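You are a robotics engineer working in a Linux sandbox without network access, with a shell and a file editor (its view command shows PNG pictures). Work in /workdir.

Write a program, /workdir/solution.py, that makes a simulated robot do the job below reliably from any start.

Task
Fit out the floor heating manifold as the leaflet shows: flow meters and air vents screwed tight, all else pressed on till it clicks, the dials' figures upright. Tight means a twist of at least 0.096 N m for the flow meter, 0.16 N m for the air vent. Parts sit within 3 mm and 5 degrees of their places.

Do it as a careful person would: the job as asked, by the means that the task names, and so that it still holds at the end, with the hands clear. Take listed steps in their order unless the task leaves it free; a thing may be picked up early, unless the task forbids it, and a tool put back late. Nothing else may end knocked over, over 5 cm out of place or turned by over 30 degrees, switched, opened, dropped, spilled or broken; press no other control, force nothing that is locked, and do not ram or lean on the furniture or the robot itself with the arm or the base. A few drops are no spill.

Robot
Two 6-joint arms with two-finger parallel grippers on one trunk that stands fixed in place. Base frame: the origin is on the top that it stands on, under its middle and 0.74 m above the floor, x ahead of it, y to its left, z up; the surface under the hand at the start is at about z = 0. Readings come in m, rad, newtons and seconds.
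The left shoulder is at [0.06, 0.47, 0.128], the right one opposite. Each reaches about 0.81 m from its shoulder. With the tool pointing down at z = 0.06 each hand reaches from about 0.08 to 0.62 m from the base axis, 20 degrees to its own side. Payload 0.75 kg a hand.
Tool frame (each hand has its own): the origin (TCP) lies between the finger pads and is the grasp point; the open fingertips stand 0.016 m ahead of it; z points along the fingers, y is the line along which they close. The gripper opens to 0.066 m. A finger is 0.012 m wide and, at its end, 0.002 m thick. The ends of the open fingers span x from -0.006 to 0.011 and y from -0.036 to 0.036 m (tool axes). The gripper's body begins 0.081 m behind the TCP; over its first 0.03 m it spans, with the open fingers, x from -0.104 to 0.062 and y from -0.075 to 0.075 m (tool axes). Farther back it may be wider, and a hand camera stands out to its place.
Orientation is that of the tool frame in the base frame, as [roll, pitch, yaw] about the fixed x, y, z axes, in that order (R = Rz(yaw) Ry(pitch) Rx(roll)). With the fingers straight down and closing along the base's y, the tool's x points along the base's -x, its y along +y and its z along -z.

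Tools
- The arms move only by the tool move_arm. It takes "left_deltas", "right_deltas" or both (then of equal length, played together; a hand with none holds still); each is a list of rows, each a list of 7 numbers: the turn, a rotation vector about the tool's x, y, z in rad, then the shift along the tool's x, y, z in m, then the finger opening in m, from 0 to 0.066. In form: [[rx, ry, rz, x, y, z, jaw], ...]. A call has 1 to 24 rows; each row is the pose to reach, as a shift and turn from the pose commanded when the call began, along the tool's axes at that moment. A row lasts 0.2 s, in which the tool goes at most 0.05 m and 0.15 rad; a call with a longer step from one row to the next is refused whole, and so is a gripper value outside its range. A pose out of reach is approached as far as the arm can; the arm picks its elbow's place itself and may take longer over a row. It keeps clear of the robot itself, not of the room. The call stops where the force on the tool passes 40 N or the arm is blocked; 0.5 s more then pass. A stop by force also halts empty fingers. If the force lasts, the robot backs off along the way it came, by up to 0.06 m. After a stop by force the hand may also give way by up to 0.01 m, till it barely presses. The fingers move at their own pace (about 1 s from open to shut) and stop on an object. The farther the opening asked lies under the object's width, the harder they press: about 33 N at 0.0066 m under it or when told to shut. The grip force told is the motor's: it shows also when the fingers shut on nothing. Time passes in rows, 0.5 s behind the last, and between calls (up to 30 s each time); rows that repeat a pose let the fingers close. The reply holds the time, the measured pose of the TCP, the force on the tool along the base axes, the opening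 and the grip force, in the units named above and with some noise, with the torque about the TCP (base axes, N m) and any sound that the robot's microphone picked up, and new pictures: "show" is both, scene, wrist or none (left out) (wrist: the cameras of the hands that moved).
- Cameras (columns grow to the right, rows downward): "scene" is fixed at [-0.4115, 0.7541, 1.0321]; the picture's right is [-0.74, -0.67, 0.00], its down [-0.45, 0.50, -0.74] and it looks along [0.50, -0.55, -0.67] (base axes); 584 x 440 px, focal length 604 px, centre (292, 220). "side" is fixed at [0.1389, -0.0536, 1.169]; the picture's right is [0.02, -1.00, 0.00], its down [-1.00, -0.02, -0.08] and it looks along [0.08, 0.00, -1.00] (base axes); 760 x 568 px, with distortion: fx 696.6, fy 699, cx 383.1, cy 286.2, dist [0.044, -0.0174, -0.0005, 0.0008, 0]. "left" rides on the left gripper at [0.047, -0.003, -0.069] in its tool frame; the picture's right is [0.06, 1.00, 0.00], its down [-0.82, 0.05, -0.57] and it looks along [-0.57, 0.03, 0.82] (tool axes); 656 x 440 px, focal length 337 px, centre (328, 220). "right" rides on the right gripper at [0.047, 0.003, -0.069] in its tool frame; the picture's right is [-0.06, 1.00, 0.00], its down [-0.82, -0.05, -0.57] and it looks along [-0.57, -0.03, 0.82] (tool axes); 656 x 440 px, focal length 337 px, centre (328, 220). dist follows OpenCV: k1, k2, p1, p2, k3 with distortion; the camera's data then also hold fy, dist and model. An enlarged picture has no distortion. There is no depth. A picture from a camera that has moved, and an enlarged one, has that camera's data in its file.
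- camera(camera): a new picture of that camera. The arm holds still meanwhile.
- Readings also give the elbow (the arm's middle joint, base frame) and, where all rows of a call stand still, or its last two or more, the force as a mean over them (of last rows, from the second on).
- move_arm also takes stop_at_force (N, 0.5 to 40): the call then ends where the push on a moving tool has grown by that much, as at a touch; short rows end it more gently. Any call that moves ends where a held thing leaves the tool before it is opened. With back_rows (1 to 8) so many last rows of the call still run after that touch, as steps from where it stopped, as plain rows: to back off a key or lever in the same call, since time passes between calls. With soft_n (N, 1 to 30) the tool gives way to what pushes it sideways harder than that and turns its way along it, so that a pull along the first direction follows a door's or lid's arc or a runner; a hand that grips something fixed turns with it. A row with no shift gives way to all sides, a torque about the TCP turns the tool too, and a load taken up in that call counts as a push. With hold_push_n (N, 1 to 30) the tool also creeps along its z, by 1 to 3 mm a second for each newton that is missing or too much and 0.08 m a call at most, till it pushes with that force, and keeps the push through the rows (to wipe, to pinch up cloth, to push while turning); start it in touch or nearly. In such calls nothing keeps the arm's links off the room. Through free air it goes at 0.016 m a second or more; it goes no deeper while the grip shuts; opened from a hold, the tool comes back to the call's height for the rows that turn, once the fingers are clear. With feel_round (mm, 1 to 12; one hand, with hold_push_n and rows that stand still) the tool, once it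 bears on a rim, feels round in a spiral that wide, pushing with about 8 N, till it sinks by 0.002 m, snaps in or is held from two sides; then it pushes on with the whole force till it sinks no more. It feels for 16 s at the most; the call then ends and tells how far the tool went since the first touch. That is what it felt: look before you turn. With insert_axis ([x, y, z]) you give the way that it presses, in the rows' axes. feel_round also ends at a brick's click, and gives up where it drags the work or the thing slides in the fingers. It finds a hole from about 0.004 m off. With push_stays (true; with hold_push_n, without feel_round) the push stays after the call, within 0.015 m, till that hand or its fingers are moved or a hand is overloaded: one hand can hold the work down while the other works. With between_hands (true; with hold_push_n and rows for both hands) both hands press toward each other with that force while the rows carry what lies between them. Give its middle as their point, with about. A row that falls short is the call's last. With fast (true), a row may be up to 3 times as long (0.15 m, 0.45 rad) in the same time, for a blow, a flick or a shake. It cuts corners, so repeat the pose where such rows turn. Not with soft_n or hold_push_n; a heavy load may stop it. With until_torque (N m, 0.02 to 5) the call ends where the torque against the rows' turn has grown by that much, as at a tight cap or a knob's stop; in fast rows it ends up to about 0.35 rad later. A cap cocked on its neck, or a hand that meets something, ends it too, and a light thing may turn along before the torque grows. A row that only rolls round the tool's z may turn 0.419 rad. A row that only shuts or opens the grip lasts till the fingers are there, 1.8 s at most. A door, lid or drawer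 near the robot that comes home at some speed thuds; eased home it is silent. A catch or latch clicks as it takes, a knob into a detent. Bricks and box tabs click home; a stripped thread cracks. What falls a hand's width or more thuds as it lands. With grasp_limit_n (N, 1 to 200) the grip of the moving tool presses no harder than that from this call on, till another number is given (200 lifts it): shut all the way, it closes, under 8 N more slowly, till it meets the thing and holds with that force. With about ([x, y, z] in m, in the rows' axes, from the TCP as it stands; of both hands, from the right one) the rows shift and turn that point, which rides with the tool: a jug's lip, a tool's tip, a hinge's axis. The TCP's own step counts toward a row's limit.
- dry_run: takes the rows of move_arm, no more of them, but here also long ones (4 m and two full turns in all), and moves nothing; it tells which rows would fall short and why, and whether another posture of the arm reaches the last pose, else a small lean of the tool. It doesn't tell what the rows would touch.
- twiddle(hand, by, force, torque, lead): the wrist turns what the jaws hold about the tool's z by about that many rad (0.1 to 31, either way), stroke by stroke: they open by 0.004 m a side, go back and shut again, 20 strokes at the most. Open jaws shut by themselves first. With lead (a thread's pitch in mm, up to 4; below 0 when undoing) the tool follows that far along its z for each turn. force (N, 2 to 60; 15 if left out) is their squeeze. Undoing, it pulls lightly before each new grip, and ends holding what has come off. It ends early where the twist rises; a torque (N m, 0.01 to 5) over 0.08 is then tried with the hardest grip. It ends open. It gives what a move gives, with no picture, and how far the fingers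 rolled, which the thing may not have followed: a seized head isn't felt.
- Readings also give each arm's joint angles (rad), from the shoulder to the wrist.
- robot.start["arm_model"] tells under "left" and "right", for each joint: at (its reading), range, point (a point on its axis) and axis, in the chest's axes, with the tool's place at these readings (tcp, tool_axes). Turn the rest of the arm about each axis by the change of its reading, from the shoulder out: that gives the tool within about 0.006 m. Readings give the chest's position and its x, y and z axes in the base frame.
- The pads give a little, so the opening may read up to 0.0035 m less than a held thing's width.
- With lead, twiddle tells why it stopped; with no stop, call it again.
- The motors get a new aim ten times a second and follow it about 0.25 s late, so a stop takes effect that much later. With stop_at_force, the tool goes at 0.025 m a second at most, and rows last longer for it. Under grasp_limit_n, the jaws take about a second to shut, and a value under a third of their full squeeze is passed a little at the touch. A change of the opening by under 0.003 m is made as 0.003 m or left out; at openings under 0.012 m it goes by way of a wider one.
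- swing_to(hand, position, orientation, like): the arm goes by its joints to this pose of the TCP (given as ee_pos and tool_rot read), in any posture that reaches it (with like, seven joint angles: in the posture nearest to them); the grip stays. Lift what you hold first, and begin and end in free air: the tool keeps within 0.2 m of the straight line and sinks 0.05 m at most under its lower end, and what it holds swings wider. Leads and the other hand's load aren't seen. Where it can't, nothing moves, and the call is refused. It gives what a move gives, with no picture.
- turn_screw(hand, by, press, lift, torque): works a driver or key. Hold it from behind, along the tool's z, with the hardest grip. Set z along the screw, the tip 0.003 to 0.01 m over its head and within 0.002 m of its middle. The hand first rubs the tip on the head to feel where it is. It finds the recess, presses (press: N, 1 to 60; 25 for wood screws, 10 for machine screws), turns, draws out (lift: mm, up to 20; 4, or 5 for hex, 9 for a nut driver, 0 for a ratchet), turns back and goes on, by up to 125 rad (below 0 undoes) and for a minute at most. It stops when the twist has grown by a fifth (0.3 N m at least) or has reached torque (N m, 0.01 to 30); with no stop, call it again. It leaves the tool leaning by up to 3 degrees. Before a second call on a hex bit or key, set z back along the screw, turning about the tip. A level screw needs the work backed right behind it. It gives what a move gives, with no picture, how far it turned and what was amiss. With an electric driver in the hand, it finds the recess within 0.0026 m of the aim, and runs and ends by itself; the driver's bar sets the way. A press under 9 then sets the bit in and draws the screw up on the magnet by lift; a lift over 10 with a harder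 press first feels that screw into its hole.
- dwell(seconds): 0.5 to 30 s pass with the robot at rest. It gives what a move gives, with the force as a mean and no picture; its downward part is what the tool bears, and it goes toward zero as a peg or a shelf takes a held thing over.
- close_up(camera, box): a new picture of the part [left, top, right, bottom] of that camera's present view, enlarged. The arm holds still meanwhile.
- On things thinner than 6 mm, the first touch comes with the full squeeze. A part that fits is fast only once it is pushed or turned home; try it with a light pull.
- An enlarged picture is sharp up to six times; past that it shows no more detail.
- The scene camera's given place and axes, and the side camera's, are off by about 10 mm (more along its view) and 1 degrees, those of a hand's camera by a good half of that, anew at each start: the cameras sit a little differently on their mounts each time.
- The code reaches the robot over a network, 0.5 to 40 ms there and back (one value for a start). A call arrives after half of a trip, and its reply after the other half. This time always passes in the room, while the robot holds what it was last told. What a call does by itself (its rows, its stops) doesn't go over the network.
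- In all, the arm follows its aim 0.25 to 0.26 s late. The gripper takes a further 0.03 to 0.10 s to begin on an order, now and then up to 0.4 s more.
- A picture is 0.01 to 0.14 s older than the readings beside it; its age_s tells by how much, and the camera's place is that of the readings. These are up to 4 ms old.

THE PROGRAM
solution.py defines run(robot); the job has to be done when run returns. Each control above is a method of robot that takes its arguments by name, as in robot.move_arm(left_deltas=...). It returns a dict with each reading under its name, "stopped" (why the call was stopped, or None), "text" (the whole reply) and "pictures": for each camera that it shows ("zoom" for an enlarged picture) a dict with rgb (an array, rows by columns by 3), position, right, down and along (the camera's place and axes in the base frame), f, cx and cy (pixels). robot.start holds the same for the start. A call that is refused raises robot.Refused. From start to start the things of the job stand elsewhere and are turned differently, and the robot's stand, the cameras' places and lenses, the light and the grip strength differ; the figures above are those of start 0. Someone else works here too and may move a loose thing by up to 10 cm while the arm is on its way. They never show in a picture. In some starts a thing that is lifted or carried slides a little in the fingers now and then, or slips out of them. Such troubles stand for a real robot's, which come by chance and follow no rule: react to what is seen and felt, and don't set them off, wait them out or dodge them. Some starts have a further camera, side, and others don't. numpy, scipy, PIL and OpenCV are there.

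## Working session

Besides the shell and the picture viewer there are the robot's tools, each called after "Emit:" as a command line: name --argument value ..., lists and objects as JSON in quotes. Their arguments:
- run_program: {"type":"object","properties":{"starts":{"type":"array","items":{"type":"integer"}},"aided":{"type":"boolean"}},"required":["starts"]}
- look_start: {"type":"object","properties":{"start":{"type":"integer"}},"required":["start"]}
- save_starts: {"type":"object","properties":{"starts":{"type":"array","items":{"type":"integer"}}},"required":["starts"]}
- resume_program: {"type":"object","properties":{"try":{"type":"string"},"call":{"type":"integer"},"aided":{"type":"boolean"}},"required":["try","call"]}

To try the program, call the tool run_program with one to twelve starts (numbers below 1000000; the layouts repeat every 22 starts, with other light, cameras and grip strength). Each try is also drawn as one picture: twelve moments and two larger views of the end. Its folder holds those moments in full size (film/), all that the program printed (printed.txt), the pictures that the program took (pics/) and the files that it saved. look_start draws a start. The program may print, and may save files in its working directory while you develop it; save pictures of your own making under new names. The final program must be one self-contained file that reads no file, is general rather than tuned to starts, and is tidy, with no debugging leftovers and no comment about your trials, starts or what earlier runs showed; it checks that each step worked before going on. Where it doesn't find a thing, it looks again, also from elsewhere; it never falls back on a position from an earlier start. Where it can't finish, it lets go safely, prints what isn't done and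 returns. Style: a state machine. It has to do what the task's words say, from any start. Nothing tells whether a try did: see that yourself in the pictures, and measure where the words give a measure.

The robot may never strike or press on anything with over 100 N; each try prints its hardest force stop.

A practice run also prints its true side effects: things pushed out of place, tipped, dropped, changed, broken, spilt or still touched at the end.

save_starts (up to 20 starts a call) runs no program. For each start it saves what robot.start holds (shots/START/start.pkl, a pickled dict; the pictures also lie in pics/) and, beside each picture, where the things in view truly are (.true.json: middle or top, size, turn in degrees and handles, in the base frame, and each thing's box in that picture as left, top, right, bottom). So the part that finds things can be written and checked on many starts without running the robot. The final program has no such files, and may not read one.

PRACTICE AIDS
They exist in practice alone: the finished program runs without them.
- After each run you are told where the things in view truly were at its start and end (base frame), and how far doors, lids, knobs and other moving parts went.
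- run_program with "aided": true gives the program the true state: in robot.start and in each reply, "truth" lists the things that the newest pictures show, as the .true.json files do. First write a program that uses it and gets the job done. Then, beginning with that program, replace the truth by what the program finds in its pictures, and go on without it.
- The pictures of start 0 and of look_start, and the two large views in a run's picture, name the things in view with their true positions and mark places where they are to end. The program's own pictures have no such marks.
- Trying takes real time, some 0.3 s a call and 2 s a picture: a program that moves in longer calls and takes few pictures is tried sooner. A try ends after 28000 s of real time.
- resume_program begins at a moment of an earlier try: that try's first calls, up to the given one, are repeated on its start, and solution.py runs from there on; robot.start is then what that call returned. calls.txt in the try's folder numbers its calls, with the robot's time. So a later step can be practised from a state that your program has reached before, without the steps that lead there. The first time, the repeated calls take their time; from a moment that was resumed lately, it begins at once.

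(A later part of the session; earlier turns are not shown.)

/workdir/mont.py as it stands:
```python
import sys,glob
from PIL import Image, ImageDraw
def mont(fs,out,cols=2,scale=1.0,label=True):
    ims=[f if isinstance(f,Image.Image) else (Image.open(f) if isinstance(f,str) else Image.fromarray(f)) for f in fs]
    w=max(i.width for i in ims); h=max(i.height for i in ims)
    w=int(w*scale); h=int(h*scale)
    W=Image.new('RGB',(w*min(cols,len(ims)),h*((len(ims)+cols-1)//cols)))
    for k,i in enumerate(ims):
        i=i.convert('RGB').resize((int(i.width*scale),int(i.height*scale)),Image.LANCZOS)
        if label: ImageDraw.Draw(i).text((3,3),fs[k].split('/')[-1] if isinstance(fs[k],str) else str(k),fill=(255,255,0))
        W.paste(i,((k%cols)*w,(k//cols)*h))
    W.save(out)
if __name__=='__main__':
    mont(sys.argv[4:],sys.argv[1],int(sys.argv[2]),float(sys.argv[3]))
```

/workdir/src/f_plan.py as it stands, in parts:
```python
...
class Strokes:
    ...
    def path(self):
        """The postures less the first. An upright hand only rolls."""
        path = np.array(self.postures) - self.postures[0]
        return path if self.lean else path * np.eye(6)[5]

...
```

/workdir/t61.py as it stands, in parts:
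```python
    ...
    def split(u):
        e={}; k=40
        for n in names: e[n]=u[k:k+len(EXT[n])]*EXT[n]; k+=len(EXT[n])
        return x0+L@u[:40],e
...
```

View /workdir/v/a.png

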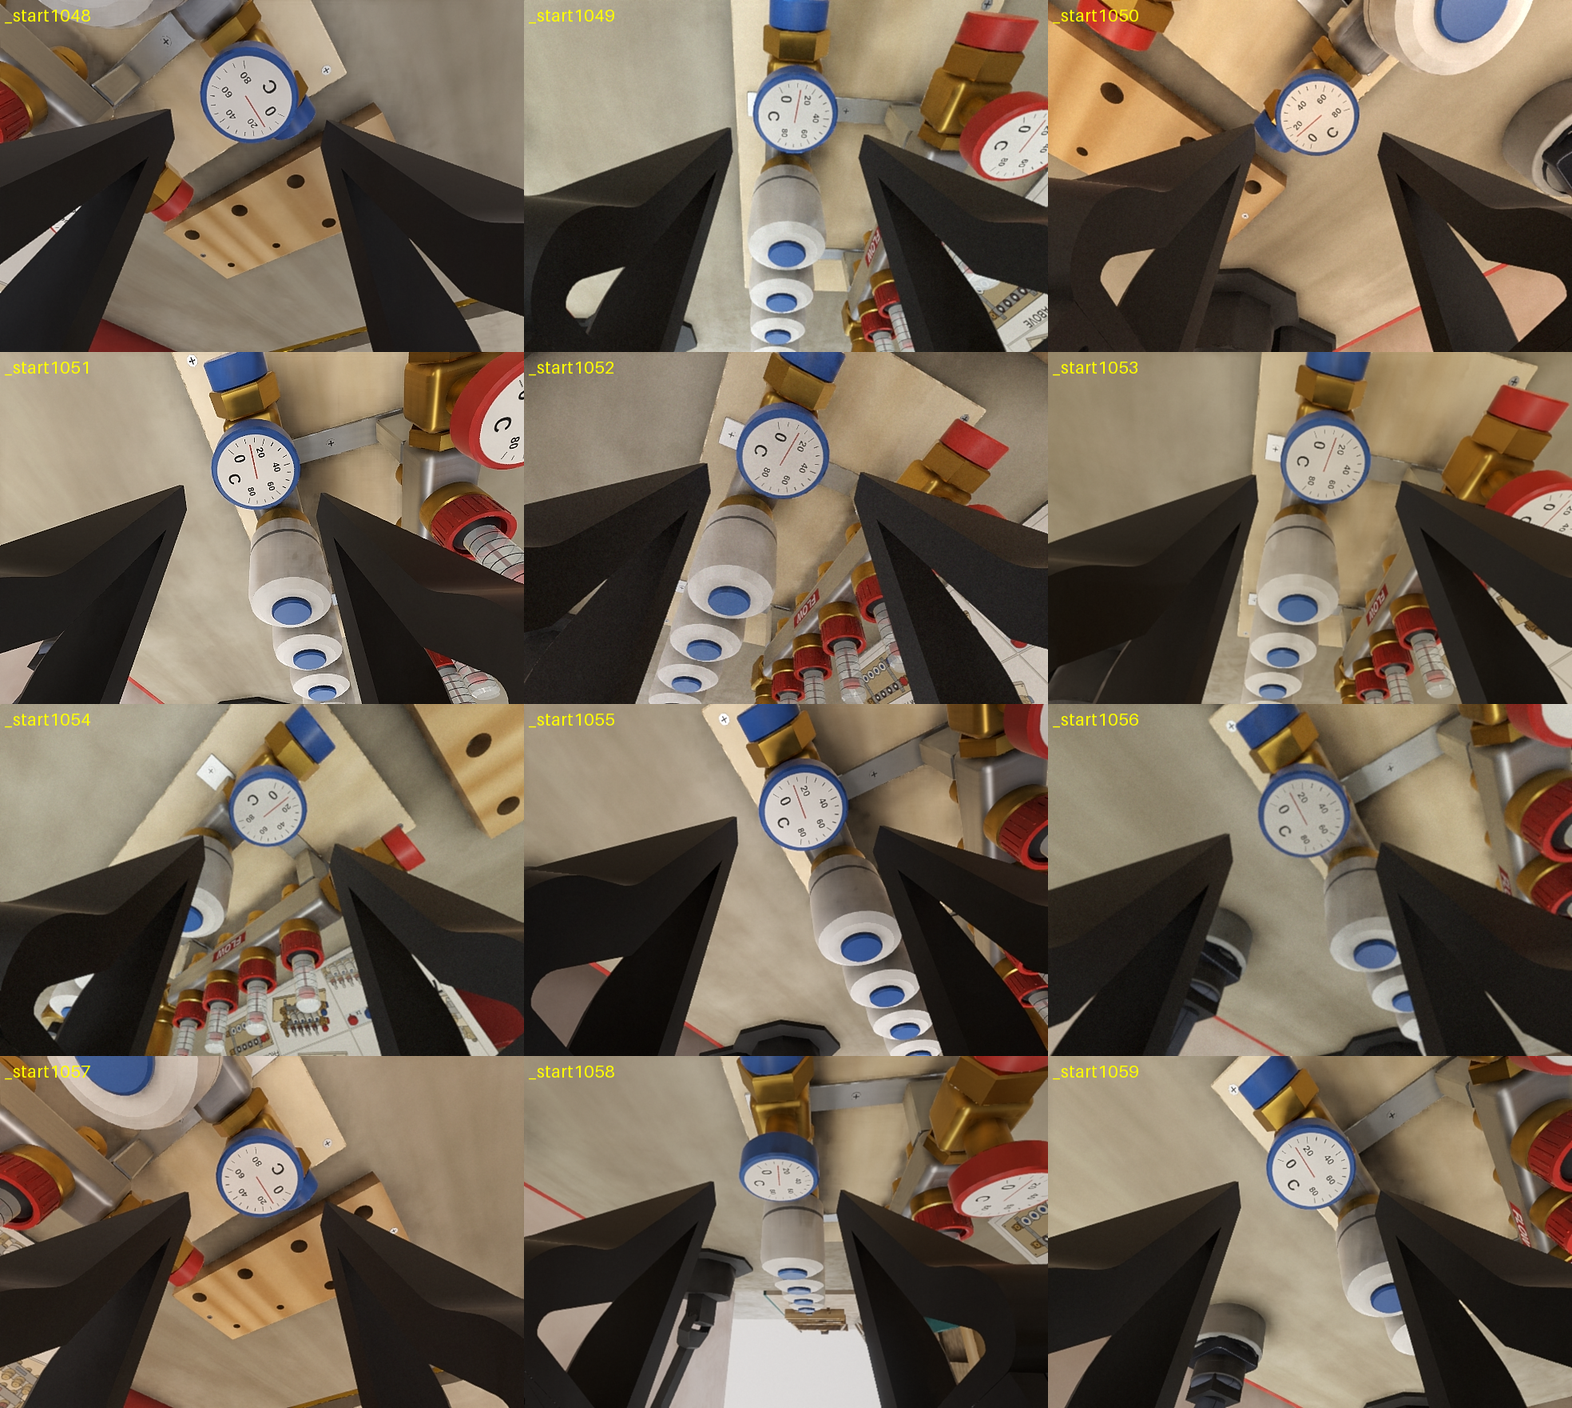

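View /workdir/v/b.png

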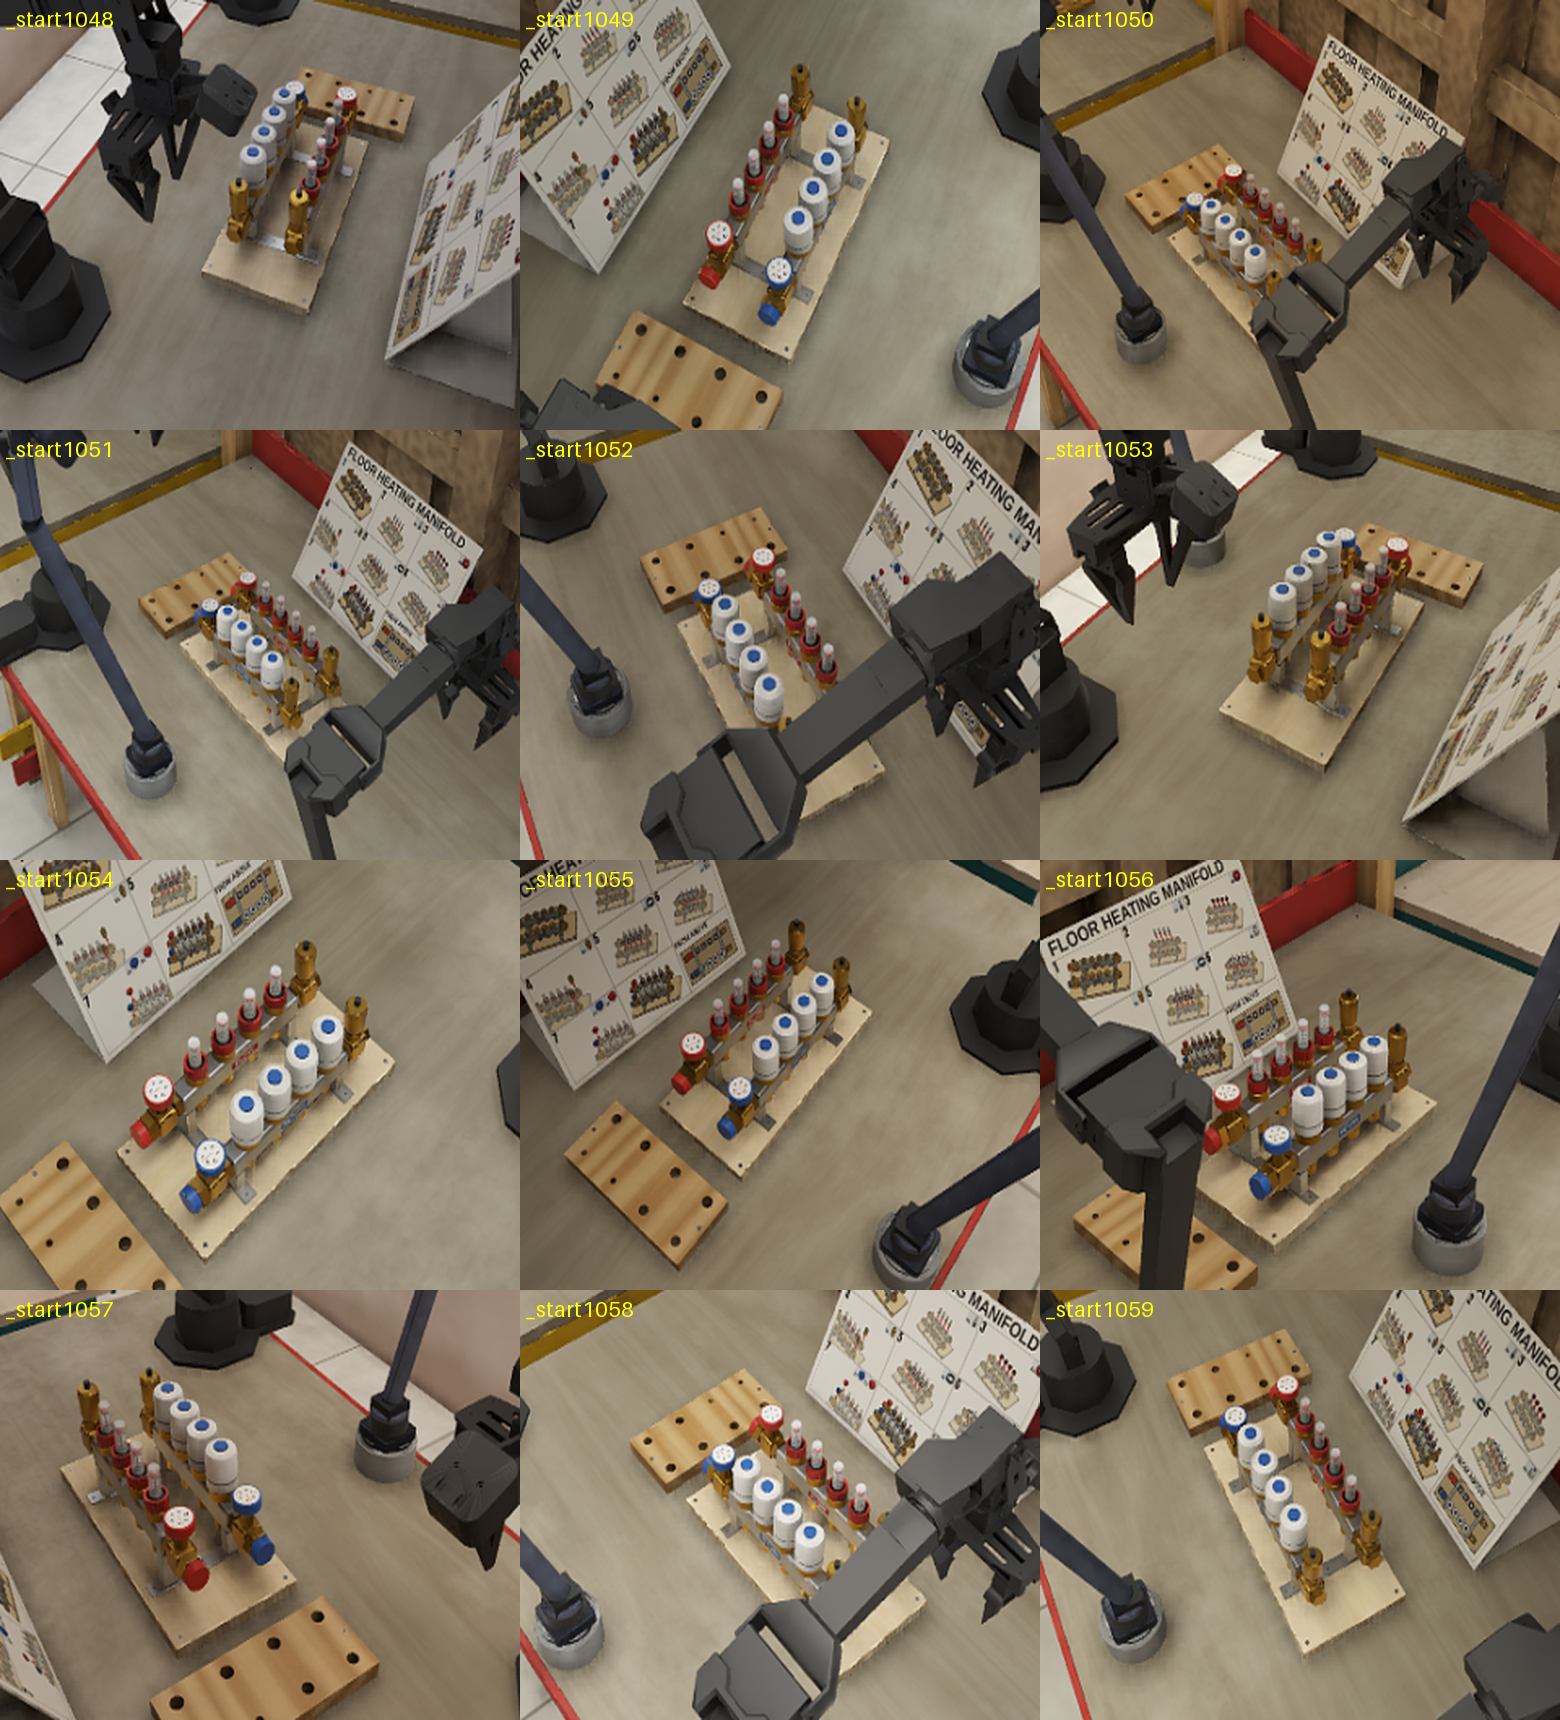

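```bash
cd /workdir && grep -n "till it clicks" solution.py; grep -n "def \|^class " solution.py | sed -n '100,260p'
```

```text
2102:    PRESS = "press the part till it clicks"
894:    def guesses(self, seed, kinds):
921:    def lies(self, part):
936:    def new_parts(self, kinds):
960:def find_leaflet(views):
962:    def votes(poses):
988:def dial_print():
992:    def pixel(radius, degrees):
1009:def read_dial(view, pose):
1018:    def match(degrees):
1039:def shoulder(hand):
1043:def links(hand, q):
1051:def forward(hand, q):
1055:def inverse(hand, pose):
1069:def jacobian(function, values, step=1e-5):
1085:def finger_hulls(jaw):
1091:def finger_edges(jaw):
1104:def picture_pose(picture):
1109:def read_pose(reply, hand):
1113:def joint_signs(hand):
1117:def read_joints(reply, hand):
1126:class Calibration:
1135:    def __init__(self, start):
1143:    def bench(self, state=None):
1147:    def offsets(self, hand):
1150:    def nearness(self, hand, q):
1153:    def tool(self, hand, q, state=None):
1160:    def mount(self, hand, state=None):
1164:    def camera(self, hand, q, state=None):
1167:    def joints(self, hand, pose):
1175:    def move_to(self, hand, q):
1183:    def loosen(self, hand):
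1189:    def seeming(self, camera_at, pivot):
1194:    def spread(self, camera_at, pivot):
1198:    def absorb(self, camera_at, pivot, fit):
1214:def skin(x0, x1, y0, y1, z0, z1, step=16):
1221:def finger_probes():
1245:def backed(tool, distance):
1250:class Strokes:
1258:    def angle(self):
1262:    def value(self):
1266:    def path(self):
1272:    def spin(self):
1276:class Space:
1279:    def __init__(self, arm, solids):
1282:    def posture(self, tool, spare=0.0):
1289:    def nearest_posture(self, tool):
1295:    def clearance(self, q, jaw, enough, load=None):
1316:    def rate(self, tools, jaw, floor=-math.inf):
1330:    def strokes(self, point, jaw):
1349:    def vantage(self, centre, distance, worth):
1364:    def ways_up(self, q, clear):
1375:    def route(self, goal, jaw, load=None):
1382:        def clear(a, b):
1397:def length(path):
1401:def join(trees, clear, rounds):
1421:def dense(path, step):
1434:class Mishap(Exception):
1438:def joint_lag(hand, q, way):
1451:class Arm:
1454:    def __init__(self, robot, hand, calibration):
1460:    def take(self, reply):
1469:    def tool(self):
1473:    def at_rest(self):
1477:    def holding(self):
1480:    def solids(self, q):
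1485:    def joints(self, pose):
1488:    def reach(self, pose, near):
1494:    def command(self, control, **arguments):
1508:    def falter(self, reason):
1513:    def swing(self, q):
1522:    def send(self, aims, **options):
1533:    def play(self, aims, step, spin=0.135):
1547:    def follow(self, path, step=0.045, spin=0.135, way=0, lead=0):
1557:    def bearing_down(self, point, force):
1564:    def line(self, goal, step=0.02, within=None):
1575:    def nudge(self, q):
1582:    def press(self, tool, point, force):
1586:    def relax(self, force=0):
1590:    def settle(self):
1593:    def set_grip(self, opening):
1597:    def pinch(self, *widths):
1603:    def check_hold(self):
1611:class Seat:
1630:    def at(self, height, spin=0.0):
1634:    def part(self):
1638:    def deceptive(self):
1643:def leaflet_seats():
1645:    def seat(where, kind, x, y, home, travel, gate, mouth=None, torque=0.0):
1661:class Room:
1664:    def __init__(self, robot):
1679:    def on_table(self, points):
1684:    def fixtures(self):
1687:    def standing(self, arm):
1691:    def part_solids(self, without=()):
1695:    def space(self, arm, *without):
1700:    def sight_fingers(self, arm, picture):
1711:    def look(self, arm):
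1728:    def anchor(self, arm, view):
1752:    def landmarks(self, arm, eye, pose):
1759:    def finder(self, arm, view):
1762:    def missing(self, kind):
1767:    def scan(self, arm, view):
1788:    def lose(self, part):
1793:    def wonder(self, point=None):
1804:    def sees(view, solids, points):
1812:    def vantage(self, centre, distance, points, weights, shunned=()):
1822:            def worth(camera):
1833:    def next_vantage(self):
1845:    def sight_held(self, arm, view):
1850:        def locate(part, sizes, reach, **options):
1878:    def sight_seated(self, arm, view, seat):
1897:def best_spin(rate, spins=SPINS, floor=BEARABLE):
1907:class Pick:
1917:    def tool(self):
1921:class Chooser:
1924:    def __init__(self, room, kind, spoilt=(), floor=BEARABLE, gone=None):
1931:    def rate_visit(self, arm, part, tool, grip, floor):
1937:    def blame(self, arm, tool):
1942:    def rate_pick(self, arm, part, grip, spin, floor):
1946:    def rate_put(self, arm, seat, grip, spin, floor):
1951:    def seat_for(self, arm, grip, spins=tuple(SPINS)):
1963:    def candidates(self, parts, grips):
1969:    def direct(self, parts):
1973:            def rate(spin, floor):
1988:    def by_way_of_table(self, parts, grips):
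2000:    def best_pick(self, parts):
2008:    def shoves(self, part, way):
2016:            def rate(spin, floor):
2027:    def best_shove(self, part, floor):
2046:    def choose(self):
2056:    def free_spots(self, *without):
2068:    def stagings(self, arm, grip, part=None, lifts=(1 * MM, 6 * MM)):
2080:    def stage(self, arm, grip, part=None):
2091:class State(enum.Enum):
2126:class Job:
2127:    def __init__(self, robot):
2134:    def run(self, state=State.LOCATE):
2140:    def step(self, state):
2150:    def go(self, arm, q, opening=None):
2162:    def travel(self, arm, q, opening=None):
2171:    def travel_to(self, arm, tool, opening=None):
2177:    def look_from(self, arm, q):
2181:    def look_at_held(self):
2190:    def look_at_seat(self):
2204:    def sits_well(self, part):
2212:    def tool_for(self, height, offset=0):
2217:    def held_end(self):
2221:    def held_grip(self):
2224:    def let_go(self, force=0):
2230:    def hover(self, offset, rim):
2233:    def sink(self, offset, rim, floor):
2241:    def push(self, force):
2246:    def feel_rim(self, across):
2257:    def peck(self, offset, rim):
2268:    def draw_out(self):
2274:    def stroke(self, strokes, point):
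2297:    def locate(self):
2316:    def plan(self):
2327:    def search(self):
2347:    def approach(self):
2367:    def shove(self):
```

```bash
cd /workdir && for s in 1052 1058 1054; do echo $s; grep -n twiddle runs/049_start$s/calls.txt | tail -12 | tr '\n' ';'; echo; done; grep -n twiddle runs/048_start1046/calls.txt | tail -12 | tr '\n' ';'
```

```text
1052

1058

1054
```

```bash
cd /workdir && sed -n 2088,2551p solution.py
```

```text
# ---------------------------------------------------------------- the job

class State(enum.Enum):
    """Each state is the method of Job of the same name, which returns the next state."""
    LOCATE = "find the manifold and the leaflet"
    PLAN = "choose the next part"
    SEARCH = "look for a part that is missing"
    APPROACH = "bring the hand over the part"
    SHOVE = "push the part out of a tight place"
    GRASP = "take the part"
    CARRY = "bring the part over its seat"
    SET_DOWN = "lay the part on the table for another grip"
    INSERT = "put the part into its seat"
    PRESS = "press the part till it clicks"
    RELEASE = "let go of the part in its seat"
    SCREW = "screw the part tight"
    CHECK = "look at the part in its seat"
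    RECOVER = "get clear after a mishap"
    FINISH = "let go, withdraw and report"
    END = "end"


MOST_STATES, MOST_TRIES, MOST_LOOKS, MOST_SEARCHES, MOST_MISHAPS = 1200, 24, 4, 30, 60
# Poses of the left tool from which to look at the manifold: x, y, z in mm, yaw and tilt in degrees.
FIRST_VIEWS = ((-125, 120, 280, -25, 5), (-20, 70, 210, -110, -20), (20, 150, 220, 10, 5), (-70, 140, 270, -40, 0),
               (-40, 230, 280, -70, 0), (-60, 30, 260, -50, -15), (-150, 40, 260, 0, 10))
# Offsets at which a part is tried on its seat: along the hand, where its camera judges worst, and sideways.
PECKS = np.array([(0, 0)] + [(side * x, side * y) for x, y in (
    (1.3, 0), (0.6, 1.2), (-0.6, 1.2), (2.6, 0), (3.9, 0), (2.3, 1.4), (-2.3, 1.4), (5.3, 0), (0, 2.6), (4.2, 1.6),
    (-4.2, 1.6)) for side in (1, -1)]) * MM
FIRST_PECKS = 11  # how many of them are tried before the part is drawn out and looked at again
ENTRY = 3.3 * MM  # how far under the rim a part has to get
FIRM_PUSH, HARDEST_PUSH = 36, 48
THREAD_PITCH, THREAD_TURNS = 1.6 * MM, 2.8
TIGHT_MARGIN = 1.25


class Job:
    def __init__(self, robot):
        self.room = Room(robot)
        self.arm = self.room.arms[0]
        self.pick = self.seat = self.spin = None
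        self.spoilt = []
        self.searches = self.mishaps = self.fumbles = 0

    def run(self, state=State.LOCATE):
        for count in itertools.count():
            if state is State.END:
                return
            state = self.step(State.FINISH if count == MOST_STATES else state)

    def step(self, state):
        try:
            return getattr(self, state.name.lower())()
        except Mishap as mishap:
            print(f"Could not {state.value}: {mishap}.")
            self.mishaps += 1
            return State.RECOVER if self.mishaps < MOST_MISHAPS else State.FINISH

    # -- moves and looks that several states use

    def go(self, arm, q, opening=None):
        """Takes an arm to a posture through free air."""
        held = self.room.held
        if not arm.in_step:
            arm.swing(arm.q)
        load = held and (held.pose(held.kind.shape.hull), 0)
        route = self.room.space(arm).route(q, max(arm.jaw, min(opening or 0, JAW_OPEN)), load)
        if route is None:
            raise Mishap("there is no clear way")
        arm.grip, (path, pace) = opening or arm.grip, route
        arm.follow(path, step=0.045 * pace, spin=(0.135 if held else 0.25) * pace)

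    def travel(self, arm, q, opening=None):
        """The same, once the other arm is out of the way. That one loses its aim whenever this one is stopped."""
        other = next(other for other in self.room.arms if other is not arm)
        if not other.at_rest:
            self.arm = other
            self.go(other, REST, JAW_OPEN)
        self.arm, other.in_step = arm, False
        self.go(arm, q, opening)

    def travel_to(self, arm, tool, opening=None):
        q = self.room.space(arm).posture(tool)
        if q is None:
            raise Mishap("a pose is out of reach")
        self.travel(arm, q, opening)

    def look_from(self, arm, q):
        self.travel(arm, q, JAW_OPEN)
        return self.room.look(arm)

    def look_at_held(self):
        """Checks the hold and finds the part in the fingers. Tells whether it was seen."""
        self.arm.check_hold()
        held, view = self.room.held, self.room.look(self.arm)
        seen = self.room.sight_held(self.arm, view)
        if seen and held.kind in DIALS and (upright := read_dial(view, self.arm.tool @ held.pose)):
            held.pose, held.read = self.arm.tool.inv @ upright, True
        return seen

    def look_at_seat(self):
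        """The part as it is best seen in the seat, or None. Unless it clearly sits well, it is seen from more sides."""
        room, seat, eyes, best = self.room, self.seat, [], None
        top = seat.part.pose((seat.kind.shape.top + 3 * MM) * Z)
        rim = top + seat.kind.shape.radius * np.array([heading(spin) for spin in SPINS[::6]])
        overhead = [top + 0.15 * Z] if seat.deceptive else []
        while len(eyes) < MOST_LOOKS and not (self.sits_well(best) and best.read == (seat.kind in DIALS)):
            vantage = eyes and room.vantage(top, 0.15, rim, np.ones(len(rim)), eyes + overhead)
            view = self.look_from(*vantage) if vantage else room.look(self.arm)
            eyes.append(view.camera.p)
            parts = filter(None, (best, room.sight_seated(self.arm, view, seat)))
            best = max(parts, key=lambda part: (part.read, part.merit), default=None)
        return best

    def sits_well(self, part):
        """Whether this part is as far in as it should be by now, and square."""
        seat = self.seat
        if not part or not (seat.fast or seat.torque):
            return False
        highest = seat.home + 3 * MM if seat.fast else seat.gate - 1.5 * MM
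        return bool(part.pose.p[2] < highest and abs(turn_vector(part.pose.R)[2]) < 3.5 * DEG)

    def tool_for(self, height, offset=0):
        """The tool's pose that has the held part upright over its seat at this height."""
        return self.seat.at(height, self.spin).shifted(offset) @ self.room.held.pose.inv

    @property
    def held_end(self):
        return (self.arm.tool @ self.room.held.pose).p

    @property
    def held_grip(self):
        return Grip(self.room.held.pose.inv, self.arm.width)

    def let_go(self, force=0):
        self.arm.relax(force)
        self.room.held = None
        self.arm.set_grip(max(self.arm.jaw, self.arm.width) + PLAY)
        self.arm.line(backed(self.arm.tool, STAND_OFF))

    def hover(self, offset, rim):
        self.arm.line(self.tool_for(rim + 3 * MM, offset), within=0.5 * MM)

    def sink(self, offset, rim, floor):
        """Lowers the part past the rim till it bears on something. Gives the height at which it stops."""
        for height in np.arange(rim - 3.5 * MM, floor - 1.5 * MM, -3 * MM):
            self.arm.line(self.tool_for(height, offset), step=4 * MM)
            if self.held_end[2] - height > 2.6 * MM or self.arm.clicked:
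                break
        return self.held_end[2]

    def push(self, force):
        """Presses the part straight down from where it is."""
        offset = (self.held_end - self.seat.spot) * (1, 1, 0)
        self.arm.press(self.tool_for(self.held_end[2], offset), self.held_end, force)

    def feel_rim(self, across):
        """The height at which the part stands on the seat's rim, going by the arm's readings, or None if unclear."""
        gate, rims = self.seat.gate, []
        for offset in (5 * MM * across, -5 * MM * across):
            self.hover(offset, gate + 1 * MM)
            rims.append(self.sink(offset, gate, gate - 6 * MM))
            self.arm.line(self.arm.tool.shifted((max(gate - rims[-1], 0) + 4 * MM) * Z))
            if abs(rims[-1] - gate) < 2 * MM:
                return rims[-1]
        return max(rims) if np.ptp(rims) < 1.5 * MM and abs(max(rims) - gate) < 4.5 * MM else None

    def peck(self, offset, rim):
        """Tries the part on its seat at this offset. Tells whether it went in."""
        self.hover(offset, rim)
        depth = rim - self.sink(offset, rim, rim - self.seat.gate + self.seat.home)
        if 1.2 * MM < depth < ENTRY and not self.arm.clicked:
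            self.push(16)
            depth = rim - self.held_end[2]
        if depth < ENTRY and not self.arm.clicked:
            self.arm.line(self.arm.tool.shifted((max(depth, 0) + 3 * MM) * Z))
        return depth >= ENTRY or self.arm.clicked

    def draw_out(self):
        """Lifts the part off its seat, for another try as it is or in a new grip."""
        self.arm.line(self.tool_for(self.seat.mouth + HOVER))
        self.fumbles += 1
        return State.INSERT if self.fumbles < 3 else State.SET_DOWN

    def stroke(self, strokes, point):
        """Grips the part in its seat and turns it once, or till it is tight. Gives the number of spins made."""
        arm, seat, path = self.arm, self.seat, strokes.path
        arm.pinch(seat.kind.width)
        done = 0
        while done < len(path) - 1 and not seat.fast:
            slack = seat.turned < (THREAD_TURNS - 0.9) * TURN
            count = min(9 if slack else 2 if seat.stiff else 5, len(path) - 1 - done)
            onward = arm.q + path[done + 1:done + count + 1] - path[done]
            arm.follow(onward, spin=strokes.spin, **arm.bearing_down(point, 3))
            done += count
            seat.turned += count * SPINS[1]
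            if slack:
                seat.idle_twists += (arm.twist,)
            elif arm.twist - np.median(seat.idle_twists) > TIGHT_MARGIN * seat.torque * math.cos(strokes.lean):
                seat.stiff += 1
            seat.fast = seat.stiff >= 3 and seat.turned > (THREAD_TURNS + 0.3) * TURN
        arm.relax()
        arm.set_grip(seat.kind.width + 1.5 * PLAY)
        return done

    # -- the states

    def locate(self):
        room, views = self.room, []
        for arm in room.arms[::-1]:
            side, anchored = SIDE[arm.hand], 0
            for x, y, z, yaw, tilt in FIRST_VIEWS:
                tool = Pose(np.array([x, y * side, z]) * MM, about_z(yaw * side * DEG) @ DOWN @ about_y(tilt * DEG))
                if anchored < 3 and (q := room.space(arm).nearest_posture(tool)) is not None:
                    view = self.look_from(arm, q)
                    anchored += view.anchored
                    views += [(arm, view)] * view.anchored
            if anchored < 2:
                print("The manifold was not found.")
                return State.FINISH
        room.leaflet = find_leaflet([view for _, view in views])
        room.wonder()
        for arm, view in views:
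            room.scan(arm, view)
        return State.PLAN

    def plan(self):
        seats = [seat for seat in self.room.seats if not seat.done]
        if not seats or any(seat.tries >= MOST_TRIES for seat in seats):
            return State.FINISH
        self.seat = next((seat for seat in seats if seat.stale or seat.filled), None)
        if self.seat:
            return State.CHECK if self.seat.stale else State.SCREW
        floor = BEARABLE if self.searches < 3 else LAST_RESORT
        self.pick = Chooser(self.room, seats[0].kind, self.spoilt, floor).choose()
        return State.APPROACH if self.pick else State.SEARCH

    def search(self):
        room = self.room
        self.searches += 1
        if self.searches > MOST_SEARCHES:
            return State.FINISH
        if self.searches == 1:
            kind = next(seat.kind for seat in room.seats if not seat.done)
            for part in room.loose:
                if part.kind is kind:
                    part.doubt = 10 * MM
                    room.wonder(part.middle)
        if self.searches % 10 == 3:
            for seat in room.seats:
                seat.stale = seat.tries > 0 and not seat.filled
        if room.interest.sum() < 15:
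            room.wonder()
        if vantage := room.next_vantage():
            room.scan(vantage[0], self.look_from(*vantage))
        return State.PLAN

    def approach(self):
        room, pick = self.room, self.pick
        arm, part, planned = pick.arm, pick.part, pick.tool
        self.spoilt.append(dataclasses.replace(pick, part=dataclasses.replace(part)))
        self.travel_to(arm, backed(planned, STAND_OFF), pick.grip.opening + PLAY)
        view = room.look(arm)
        part.doubt = max(part.doubt, 3 * MM)
        room.scan(arm, view)
        if part not in room.loose:
            return State.PLAN
        if part.kind in DIALS and not part.read and (upright := read_dial(view, part.pose)):
            part.pose, part.read = upright, True
            self.spoilt.pop()
            return State.PLAN
        rating = Chooser(room, part.kind).rate_pick(arm, part, pick.grip, pick.spin, -math.inf)
        shift = planned.twist_to(pick.tool)
        if norm(shift[3:]) > 12 * MM or norm(shift[:3]) > 0.4 or rating < min(0, pick.score - 1.5 * MM):
            return State.PLAN
        return State.GRASP if pick.shove is None else State.SHOVE

    def shove(self):
        pick, arm, part, start = self.pick, self.arm, self.pick.part, self.pick.tool
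        arm.set_grip(pick.grip.opening)
        arm.line(backed(start, 20 * MM), within=1 * MM)
        for share in np.linspace(0, 1, 2 + int(norm(pick.shove) / 0.012)):
            arm.line(start.shifted(share * pick.shove), step=6 * MM)
            if norm(start.p + share * pick.shove - arm.tool.p) > 6 * MM:
                break
        part.pose, part.doubt = part.pose.shifted(max(share - 8 * MM / norm(pick.shove), 0) * pick.shove), 15 * MM
        arm.line(backed(arm.tool.shifted(-6 * MM * unit(pick.shove)), STAND_OFF))
        self.room.wonder(part.middle)
        self.room.scan(arm, self.room.look(arm))
        return State.PLAN

    def grasp(self):
        room, pick = self.room, self.pick
        arm, part = pick.arm, pick.part
        if room.space(arm, part).rate([pick.tool], arm.jaw) < GOOD:
            arm.grip = pick.grip.opening
        arm.line(backed(pick.tool, 17 * MM))
        found = room.finder(arm, room.look(arm)).again(part) or part.on_seat and part
        if not found or found.pose.axis @ part.pose.axis < 0:
            arm.line(backed(pick.tool, STAND_OFF))
            room.lose(part)
            return State.PLAN
        part.pose = found.pose
        arm.line(backed(pick.tool, 15 * MM), within=(0.5 if pick.relay else 1) * MM)
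        arm.line(pick.tool, step=6 * MM)
        if (pick.tool.p - arm.tool.p) @ pick.tool.axis > 4 * MM:
            raise Mishap("the fingers met something")
        room.loose.remove(part)
        room.held = Part(part.kind, arm.tool.inv @ part.pose, read=part.read)
        room.held.pose.p[1] -= room.held.pose(pick.grip.pose(0.01 * Z)[2] * Z)[1]
        room.taken = dataclasses.replace(room.held, doubt=(10 if part.propped else 2) * MM)
        self.searches = self.fumbles = 0
        arm.pinch(pick.grip.width, *(2 * radius * MM for radius, _, _ in part.kind.body if pick.relay))
        try:
            arm.line(arm.tool.shifted((2 * LIFT if part.on_seat else LIFT) * Z))
        except Mishap:
            arm.grip = pick.grip.opening  # what does not come up freely is let go
            raise
        seen = self.look_at_held()
        if seen:
            self.spoilt.pop()
        return State.CARRY if seen and not pick.relay else State.SET_DOWN

    def carry(self):
        held, arm = self.room.held, self.arm
        if held.kind in DIALS and not held.read:
            return State.SET_DOWN
        spins = (0.0,) if held.read else tuple(SPINS)
        _, self.spin, self.seat = Chooser(self.room, held.kind).seat_for(arm, self.held_grip, spins)
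        if self.seat is None:
            return State.SET_DOWN
        arm.clicked = False
        self.travel_to(arm, self.tool_for(self.seat.mouth + HOVER))
        return State.INSERT if self.look_at_held() else State.SET_DOWN

    def set_down(self):
        room, arm, held, self.seat = self.room, self.arm, self.room.held, None
        room.setbacks[arm, self.pick.grip] += not self.pick.relay
        chooser, grip = Chooser(room, held.kind), self.held_grip
        anyhow = itertools.chain(chooser.stagings(arm, grip), chooser.stagings(arm, grip, lifts=(11 * MM, 16 * MM)))
        staged = (self.fumbles < 4 or self.fumbles % 2) and (chooser.stage(arm, grip) or next(anyhow, None))
        laid, tool = staged or (self.pick.part, self.pick.part.pose @ held.pose.inv)
        end = tool @ held.pose
        self.travel_to(arm, tool.shifted(LIFT * Z))
        self.look_at_held()
        tool = (tool @ held.pose).moved_to(end) @ held.pose.inv
        arm.line(tool.shifted(8 * MM * Z))
        arm.line(tool.shifted(-1.5 * MM * Z), step=4 * MM)
        laid.doubt = 10 * MM
        room.loose.append(laid)
        self.let_go()
        room.scan(arm, room.look(arm))
        return State.PLAN

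    def insert(self):
        seat, arm = self.seat, self.arm
        seat.tries, seat.stale = seat.tries + 1, True
        if seat.mouth > seat.gate:
            arm.line(self.tool_for(seat.mouth + 3 * MM), within=1.2 * MM)
            arm.line(self.tool_for(seat.gate + 8 * MM), step=12 * MM)
        arm.line(self.tool_for(seat.gate + 4 * MM), within=1 * MM)
        if self.look_at_held():
            across = unit(arm.tool.R[:, 1] * (1, 1, 0))
            rim = self.feel_rim(across) if seat.torque else seat.gate
            offsets = (PECKS if self.fumbles else PECKS[:FIRST_PECKS]) @ [np.cross(Z, across), across]
            if rim and any(self.peck(offset, rim) for offset in offsets):
                if not seat.torque:
                    return State.PRESS
                self.look_at_held()
                if rim - self.held_end[2] > 0.6 * ENTRY:
                    return State.RELEASE
        return self.draw_out()

    def press(self):
        arm, force, limit = self.arm, 18, min(FIRM_PUSH + 4 * (self.seat.tries - 1), HARDEST_PUSH)
        for _ in range(10):
            if not arm.clicked and self.held_end[2] > self.seat.home - 7 * MM:
                self.push(force)
                force += min(12, 1.2 * (limit - norm(arm.force)))
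        if not arm.clicked:
            arm.relax()
        return State.RELEASE if arm.clicked else self.draw_out()

    def release(self):
        seat = self.seat
        seat.filled, seat.fast, seat.turned, seat.stiff = True, False, 0.0, 0
        self.let_go(10)
        seat.fast = self.arm.clicked and not seat.torque
        return State.CHECK

    def screw(self):
        room, seat = self.room, self.seat
        seat.tries, seat.fast, seat.stiff = seat.tries + 1, False, 0
        opening, point = seat.kind.width + 1.5 * PLAY, seat.at(seat.entered + 41 * MM).p
        options = [room.space(arm, seat).strokes(point, opening) for arm in room.arms]
        strokes = max(options, key=lambda option: option.value)
        if not strokes.postures:
            raise Mishap("no hand can turn it")
        arm, limit = strokes.arm, seat.turned + 5 * TURN
        self.travel_to(arm, backed(strokes.tools[0], STAND_OFF), opening)
        room.look(arm)
        while seat.turned < limit and not seat.fast:
            first = strokes.tools[0].shifted(-THREAD_PITCH * np.clip(seat.turned / TURN - 0.5, 0, THREAD_TURNS) * Z)
            if norm((first.p - arm.tool.p) * (1, 1, 0.4)) > 1.3 * MM:
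                arm.line(first, within=1 * MM)
            done = self.stroke(strokes, point)
            if not seat.fast:
                arm.follow(arm.q + strokes.path[done - 1::-1] - strokes.path[done], spin=strokes.spin)
        arm.line(backed(arm.tool, STAND_OFF))
        return State.CHECK

    def check(self):
        room, seat = self.room, self.seat
        room.loose = [part for part in room.loose if norm(part.middle - seat.part.middle) > 25 * MM]
        seat.stale = False
        part = self.look_at_seat()
        threaded = bool(part) and (0 < seat.turned < 4 * TURN or seat.stiff > 0)
        seat.filled, seat.done = self.sits_well(part) or threaded, self.sits_well(part) and seat.fast
        if seat.turned > 9 * TURN and not seat.stiff:  # it does not take the thread, and has to come out again
            seat.filled, seat.turned = False, 0.0
        if not part:
            room.wonder(seat.spot)
        elif not seat.filled:
            part.pose = seat.at(part.pose.p[2], turn_vector(part.pose.R)[2])
            room.loose.append(part)
        return State.PLAN

    def recover(self):
        room, arm, held, seat = self.room, self.arm, self.room.held, self.seat
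        at_seat = held and seat and norm(self.held_end - seat.at(seat.gate).p) < seat.mouth - seat.gate + 2 * HOVER
        if at_seat and (arm.clicked or not arm.holding):
            return State.RELEASE
        if held and arm.holding:
            self.fumbles += 1
            with contextlib.suppress(Mishap):
                arm.line(arm.tool.shifted((seat.mouth + HOVER - self.held_end[2] if at_seat else 2 * HOVER) * Z))
            return State.CARRY if self.look_at_held() and self.fumbles < 3 and not self.pick.relay else State.SET_DOWN
        if held:
            room.wonder(self.held_end)
        room.held = None
        with contextlib.suppress(Mishap):
            arm.set_grip(arm.grip or max(arm.jaw, arm.width) + PLAY)
            arm.line(backed(arm.tool, STAND_OFF if arm.tool.p[2] < 0.18 else 0))
        if seat and seat.filled and not seat.done:
            return State.CHECK
        room.scan(arm, room.look(arm))
        return State.PLAN

    def finish(self):
        if self.room.held and self.arm.holding:
            with contextlib.suppress(Mishap):
                self.set_down()
        for arm in sorted(self.room.arms, key=lambda arm: arm is not self.arm):
            with contextlib.suppress(Mishap):
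                self.go(arm, REST, None if arm.holding else JAW_OPEN)
        undone = [seat.name for seat in self.room.seats if not seat.done]
        print("Not done: " + ", ".join(undone) if undone else "The manifold is fitted out.")
        return State.END


def run(robot):
    Job(robot).run()
```

```bash
cd /workdir && python3 - <<'P'
import glob,os,json
import numpy as np
from mont import mont
from PIL import Image, ImageDraw
ims=[]
print(open('/workdir/runs/049_start1052/pics/'+sorted(os.listdir('/workdir/runs/049_start1052/pics'))[0]).read()[:600])
cases={'049_start1052':(0.315,-0.255),'049_start1058':(0.415,-0.255),'048_start1046':None}
for d in ('049_start1052','049_start1058','048_start1046'):
    for f in sorted(glob.glob('/workdir/runs/%s/film/*.png'%d))[-4:-1]:
        im=Image.open(f).convert('RGB'); w,h=im.size
        im=im.crop((int(w*.3),int(h*.25),int(w*.7),int(h*.75))).resize((640,500),Image.LANCZOS)
        ImageDraw.Draw(im).text((5,5),d+' '+os.path.basename(f),fill=(255,255,0),font_size=22); ims.append(im)
mont(ims,'/workdir/v/d.png',3,1,False)
P
```

```text
{"position": [0.3257, 0.3136, 0.3367], "right": [-0.0598, 0.9981, 0.0076], "down": [0.8227, 0.045, 0.5666], "along": [0.5652, 0.0401, -0.824], "f": 337.0, "cx": 328.0, "cy": 220.0, "age_s": 0.049}
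```

View /workdir/v/d.png

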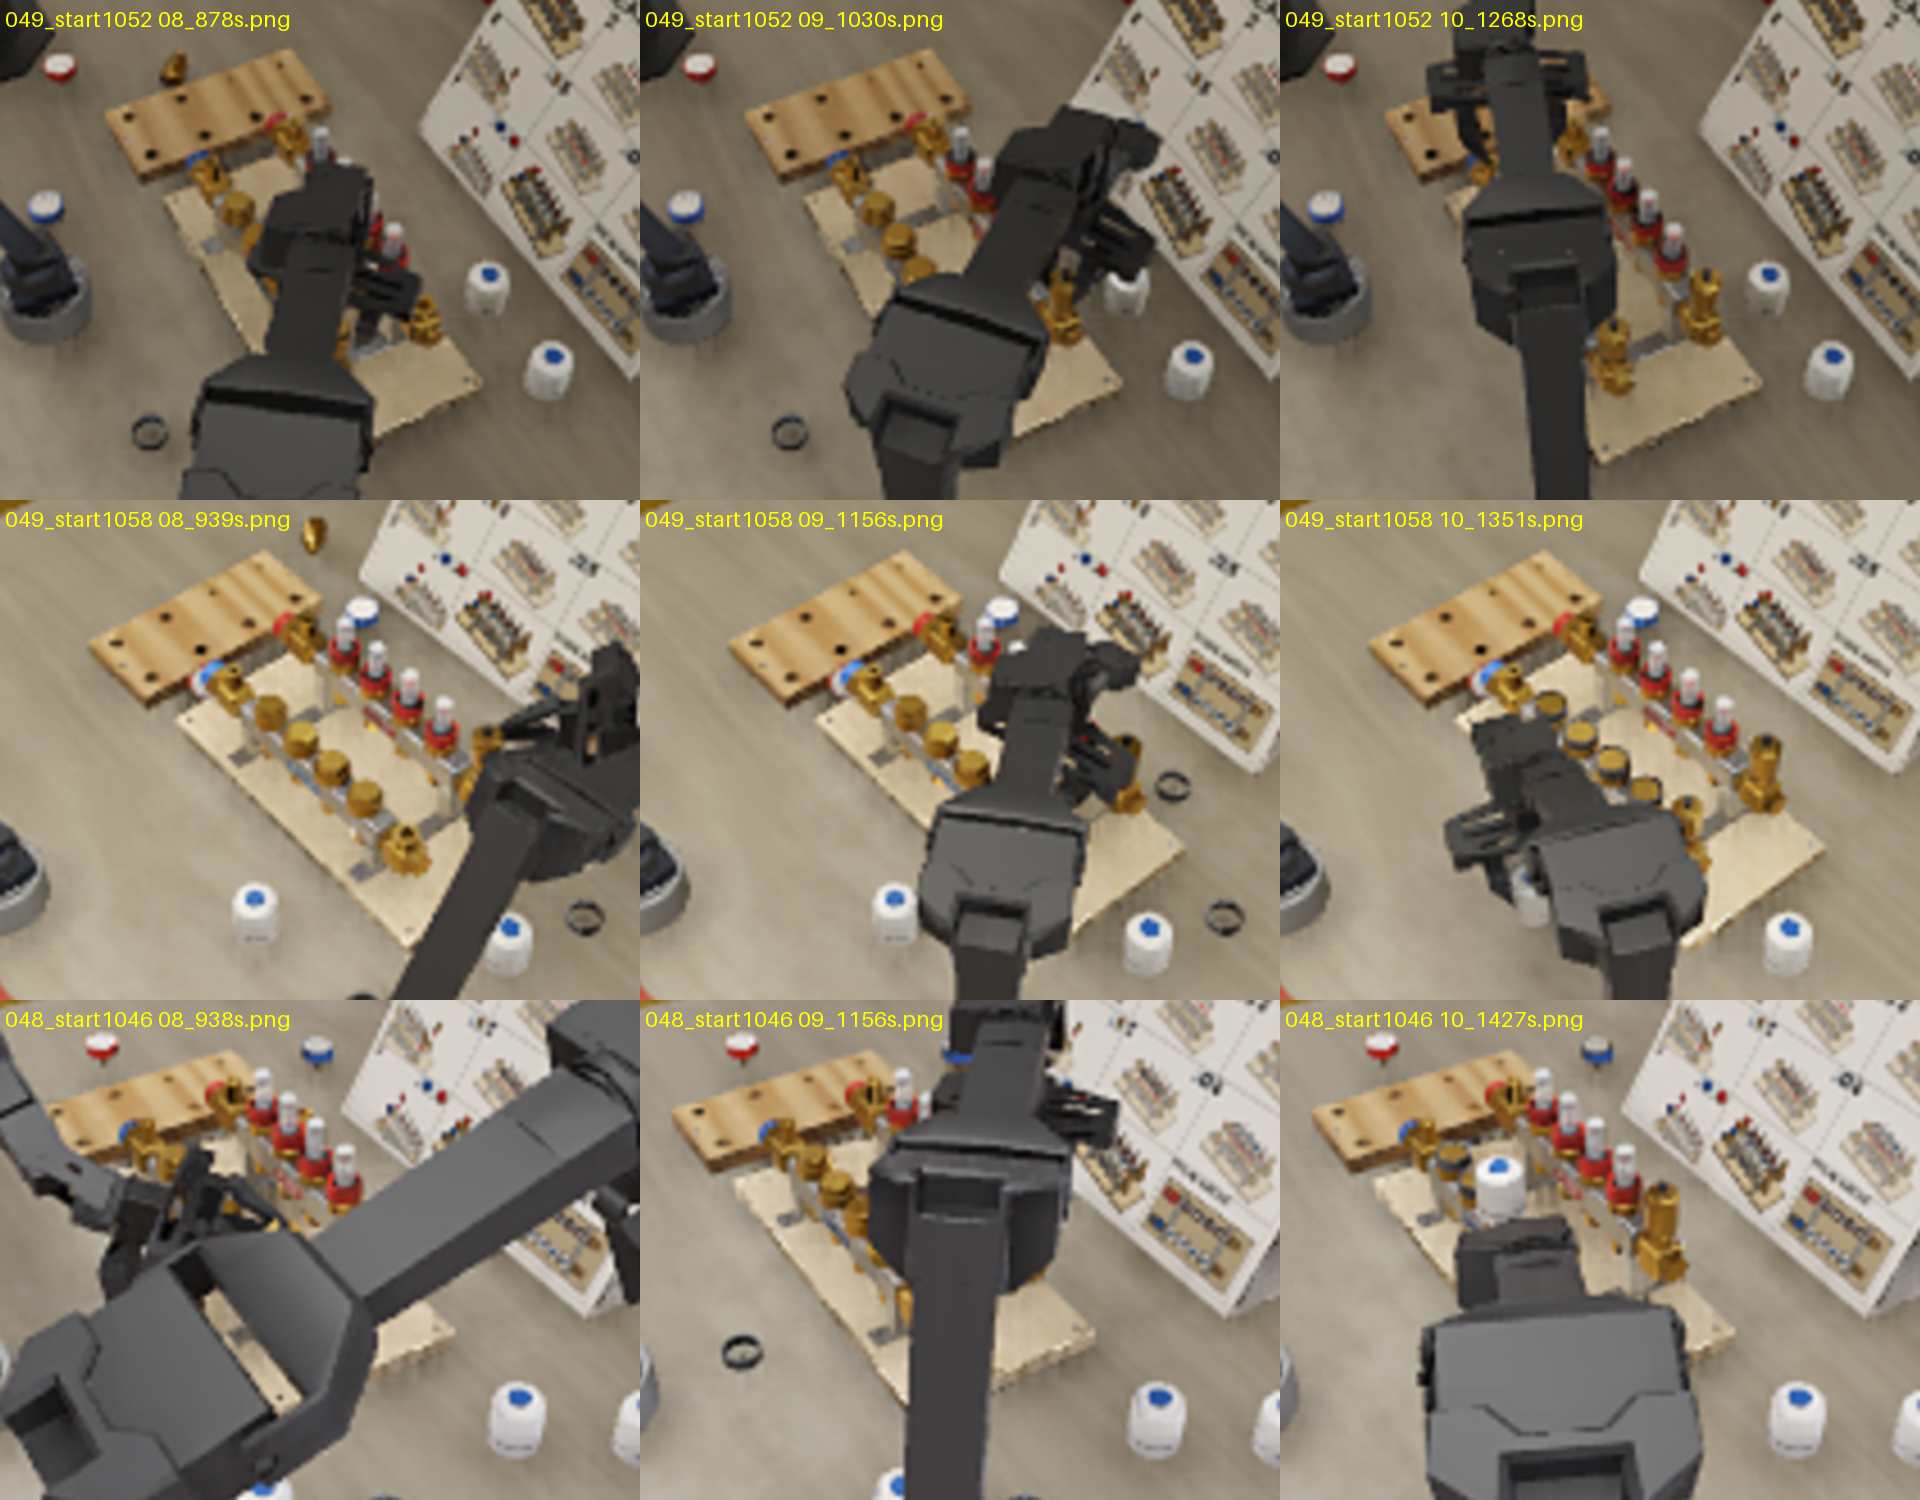

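```bash
cd /workdir && python3 - <<'P'
import glob,os,json
from mont import mont
from PIL import Image, ImageDraw
d='/workdir/runs/048_start1046'
t={int(l.split()[0]):float(l.split()[1]) for l in open(d+'/calls.txt')}
fs=sorted(glob.glob(d+'/pics/*.png'),key=lambda f:int(os.path.basename(f).split('_')[0]))
sel=[f for f in fs if 930<t.get(int(os.path.basename(f).split('_')[0]),0)<1215]
print(len(sel))
ims=[]
for f in sel[-24:]:
    n=int(os.path.basename(f).split('_')[0])
    im=Image.open(f).convert('RGB'); ImageDraw.Draw(im).text((5,5),'%s %.0f'%(os.path.basename(f),t[n]),fill=(255,255,0),font_size=26); ims.append(im)
mont(ims,'/workdir/v/d.png',5,0.6,False)
P
```

```text
28
```

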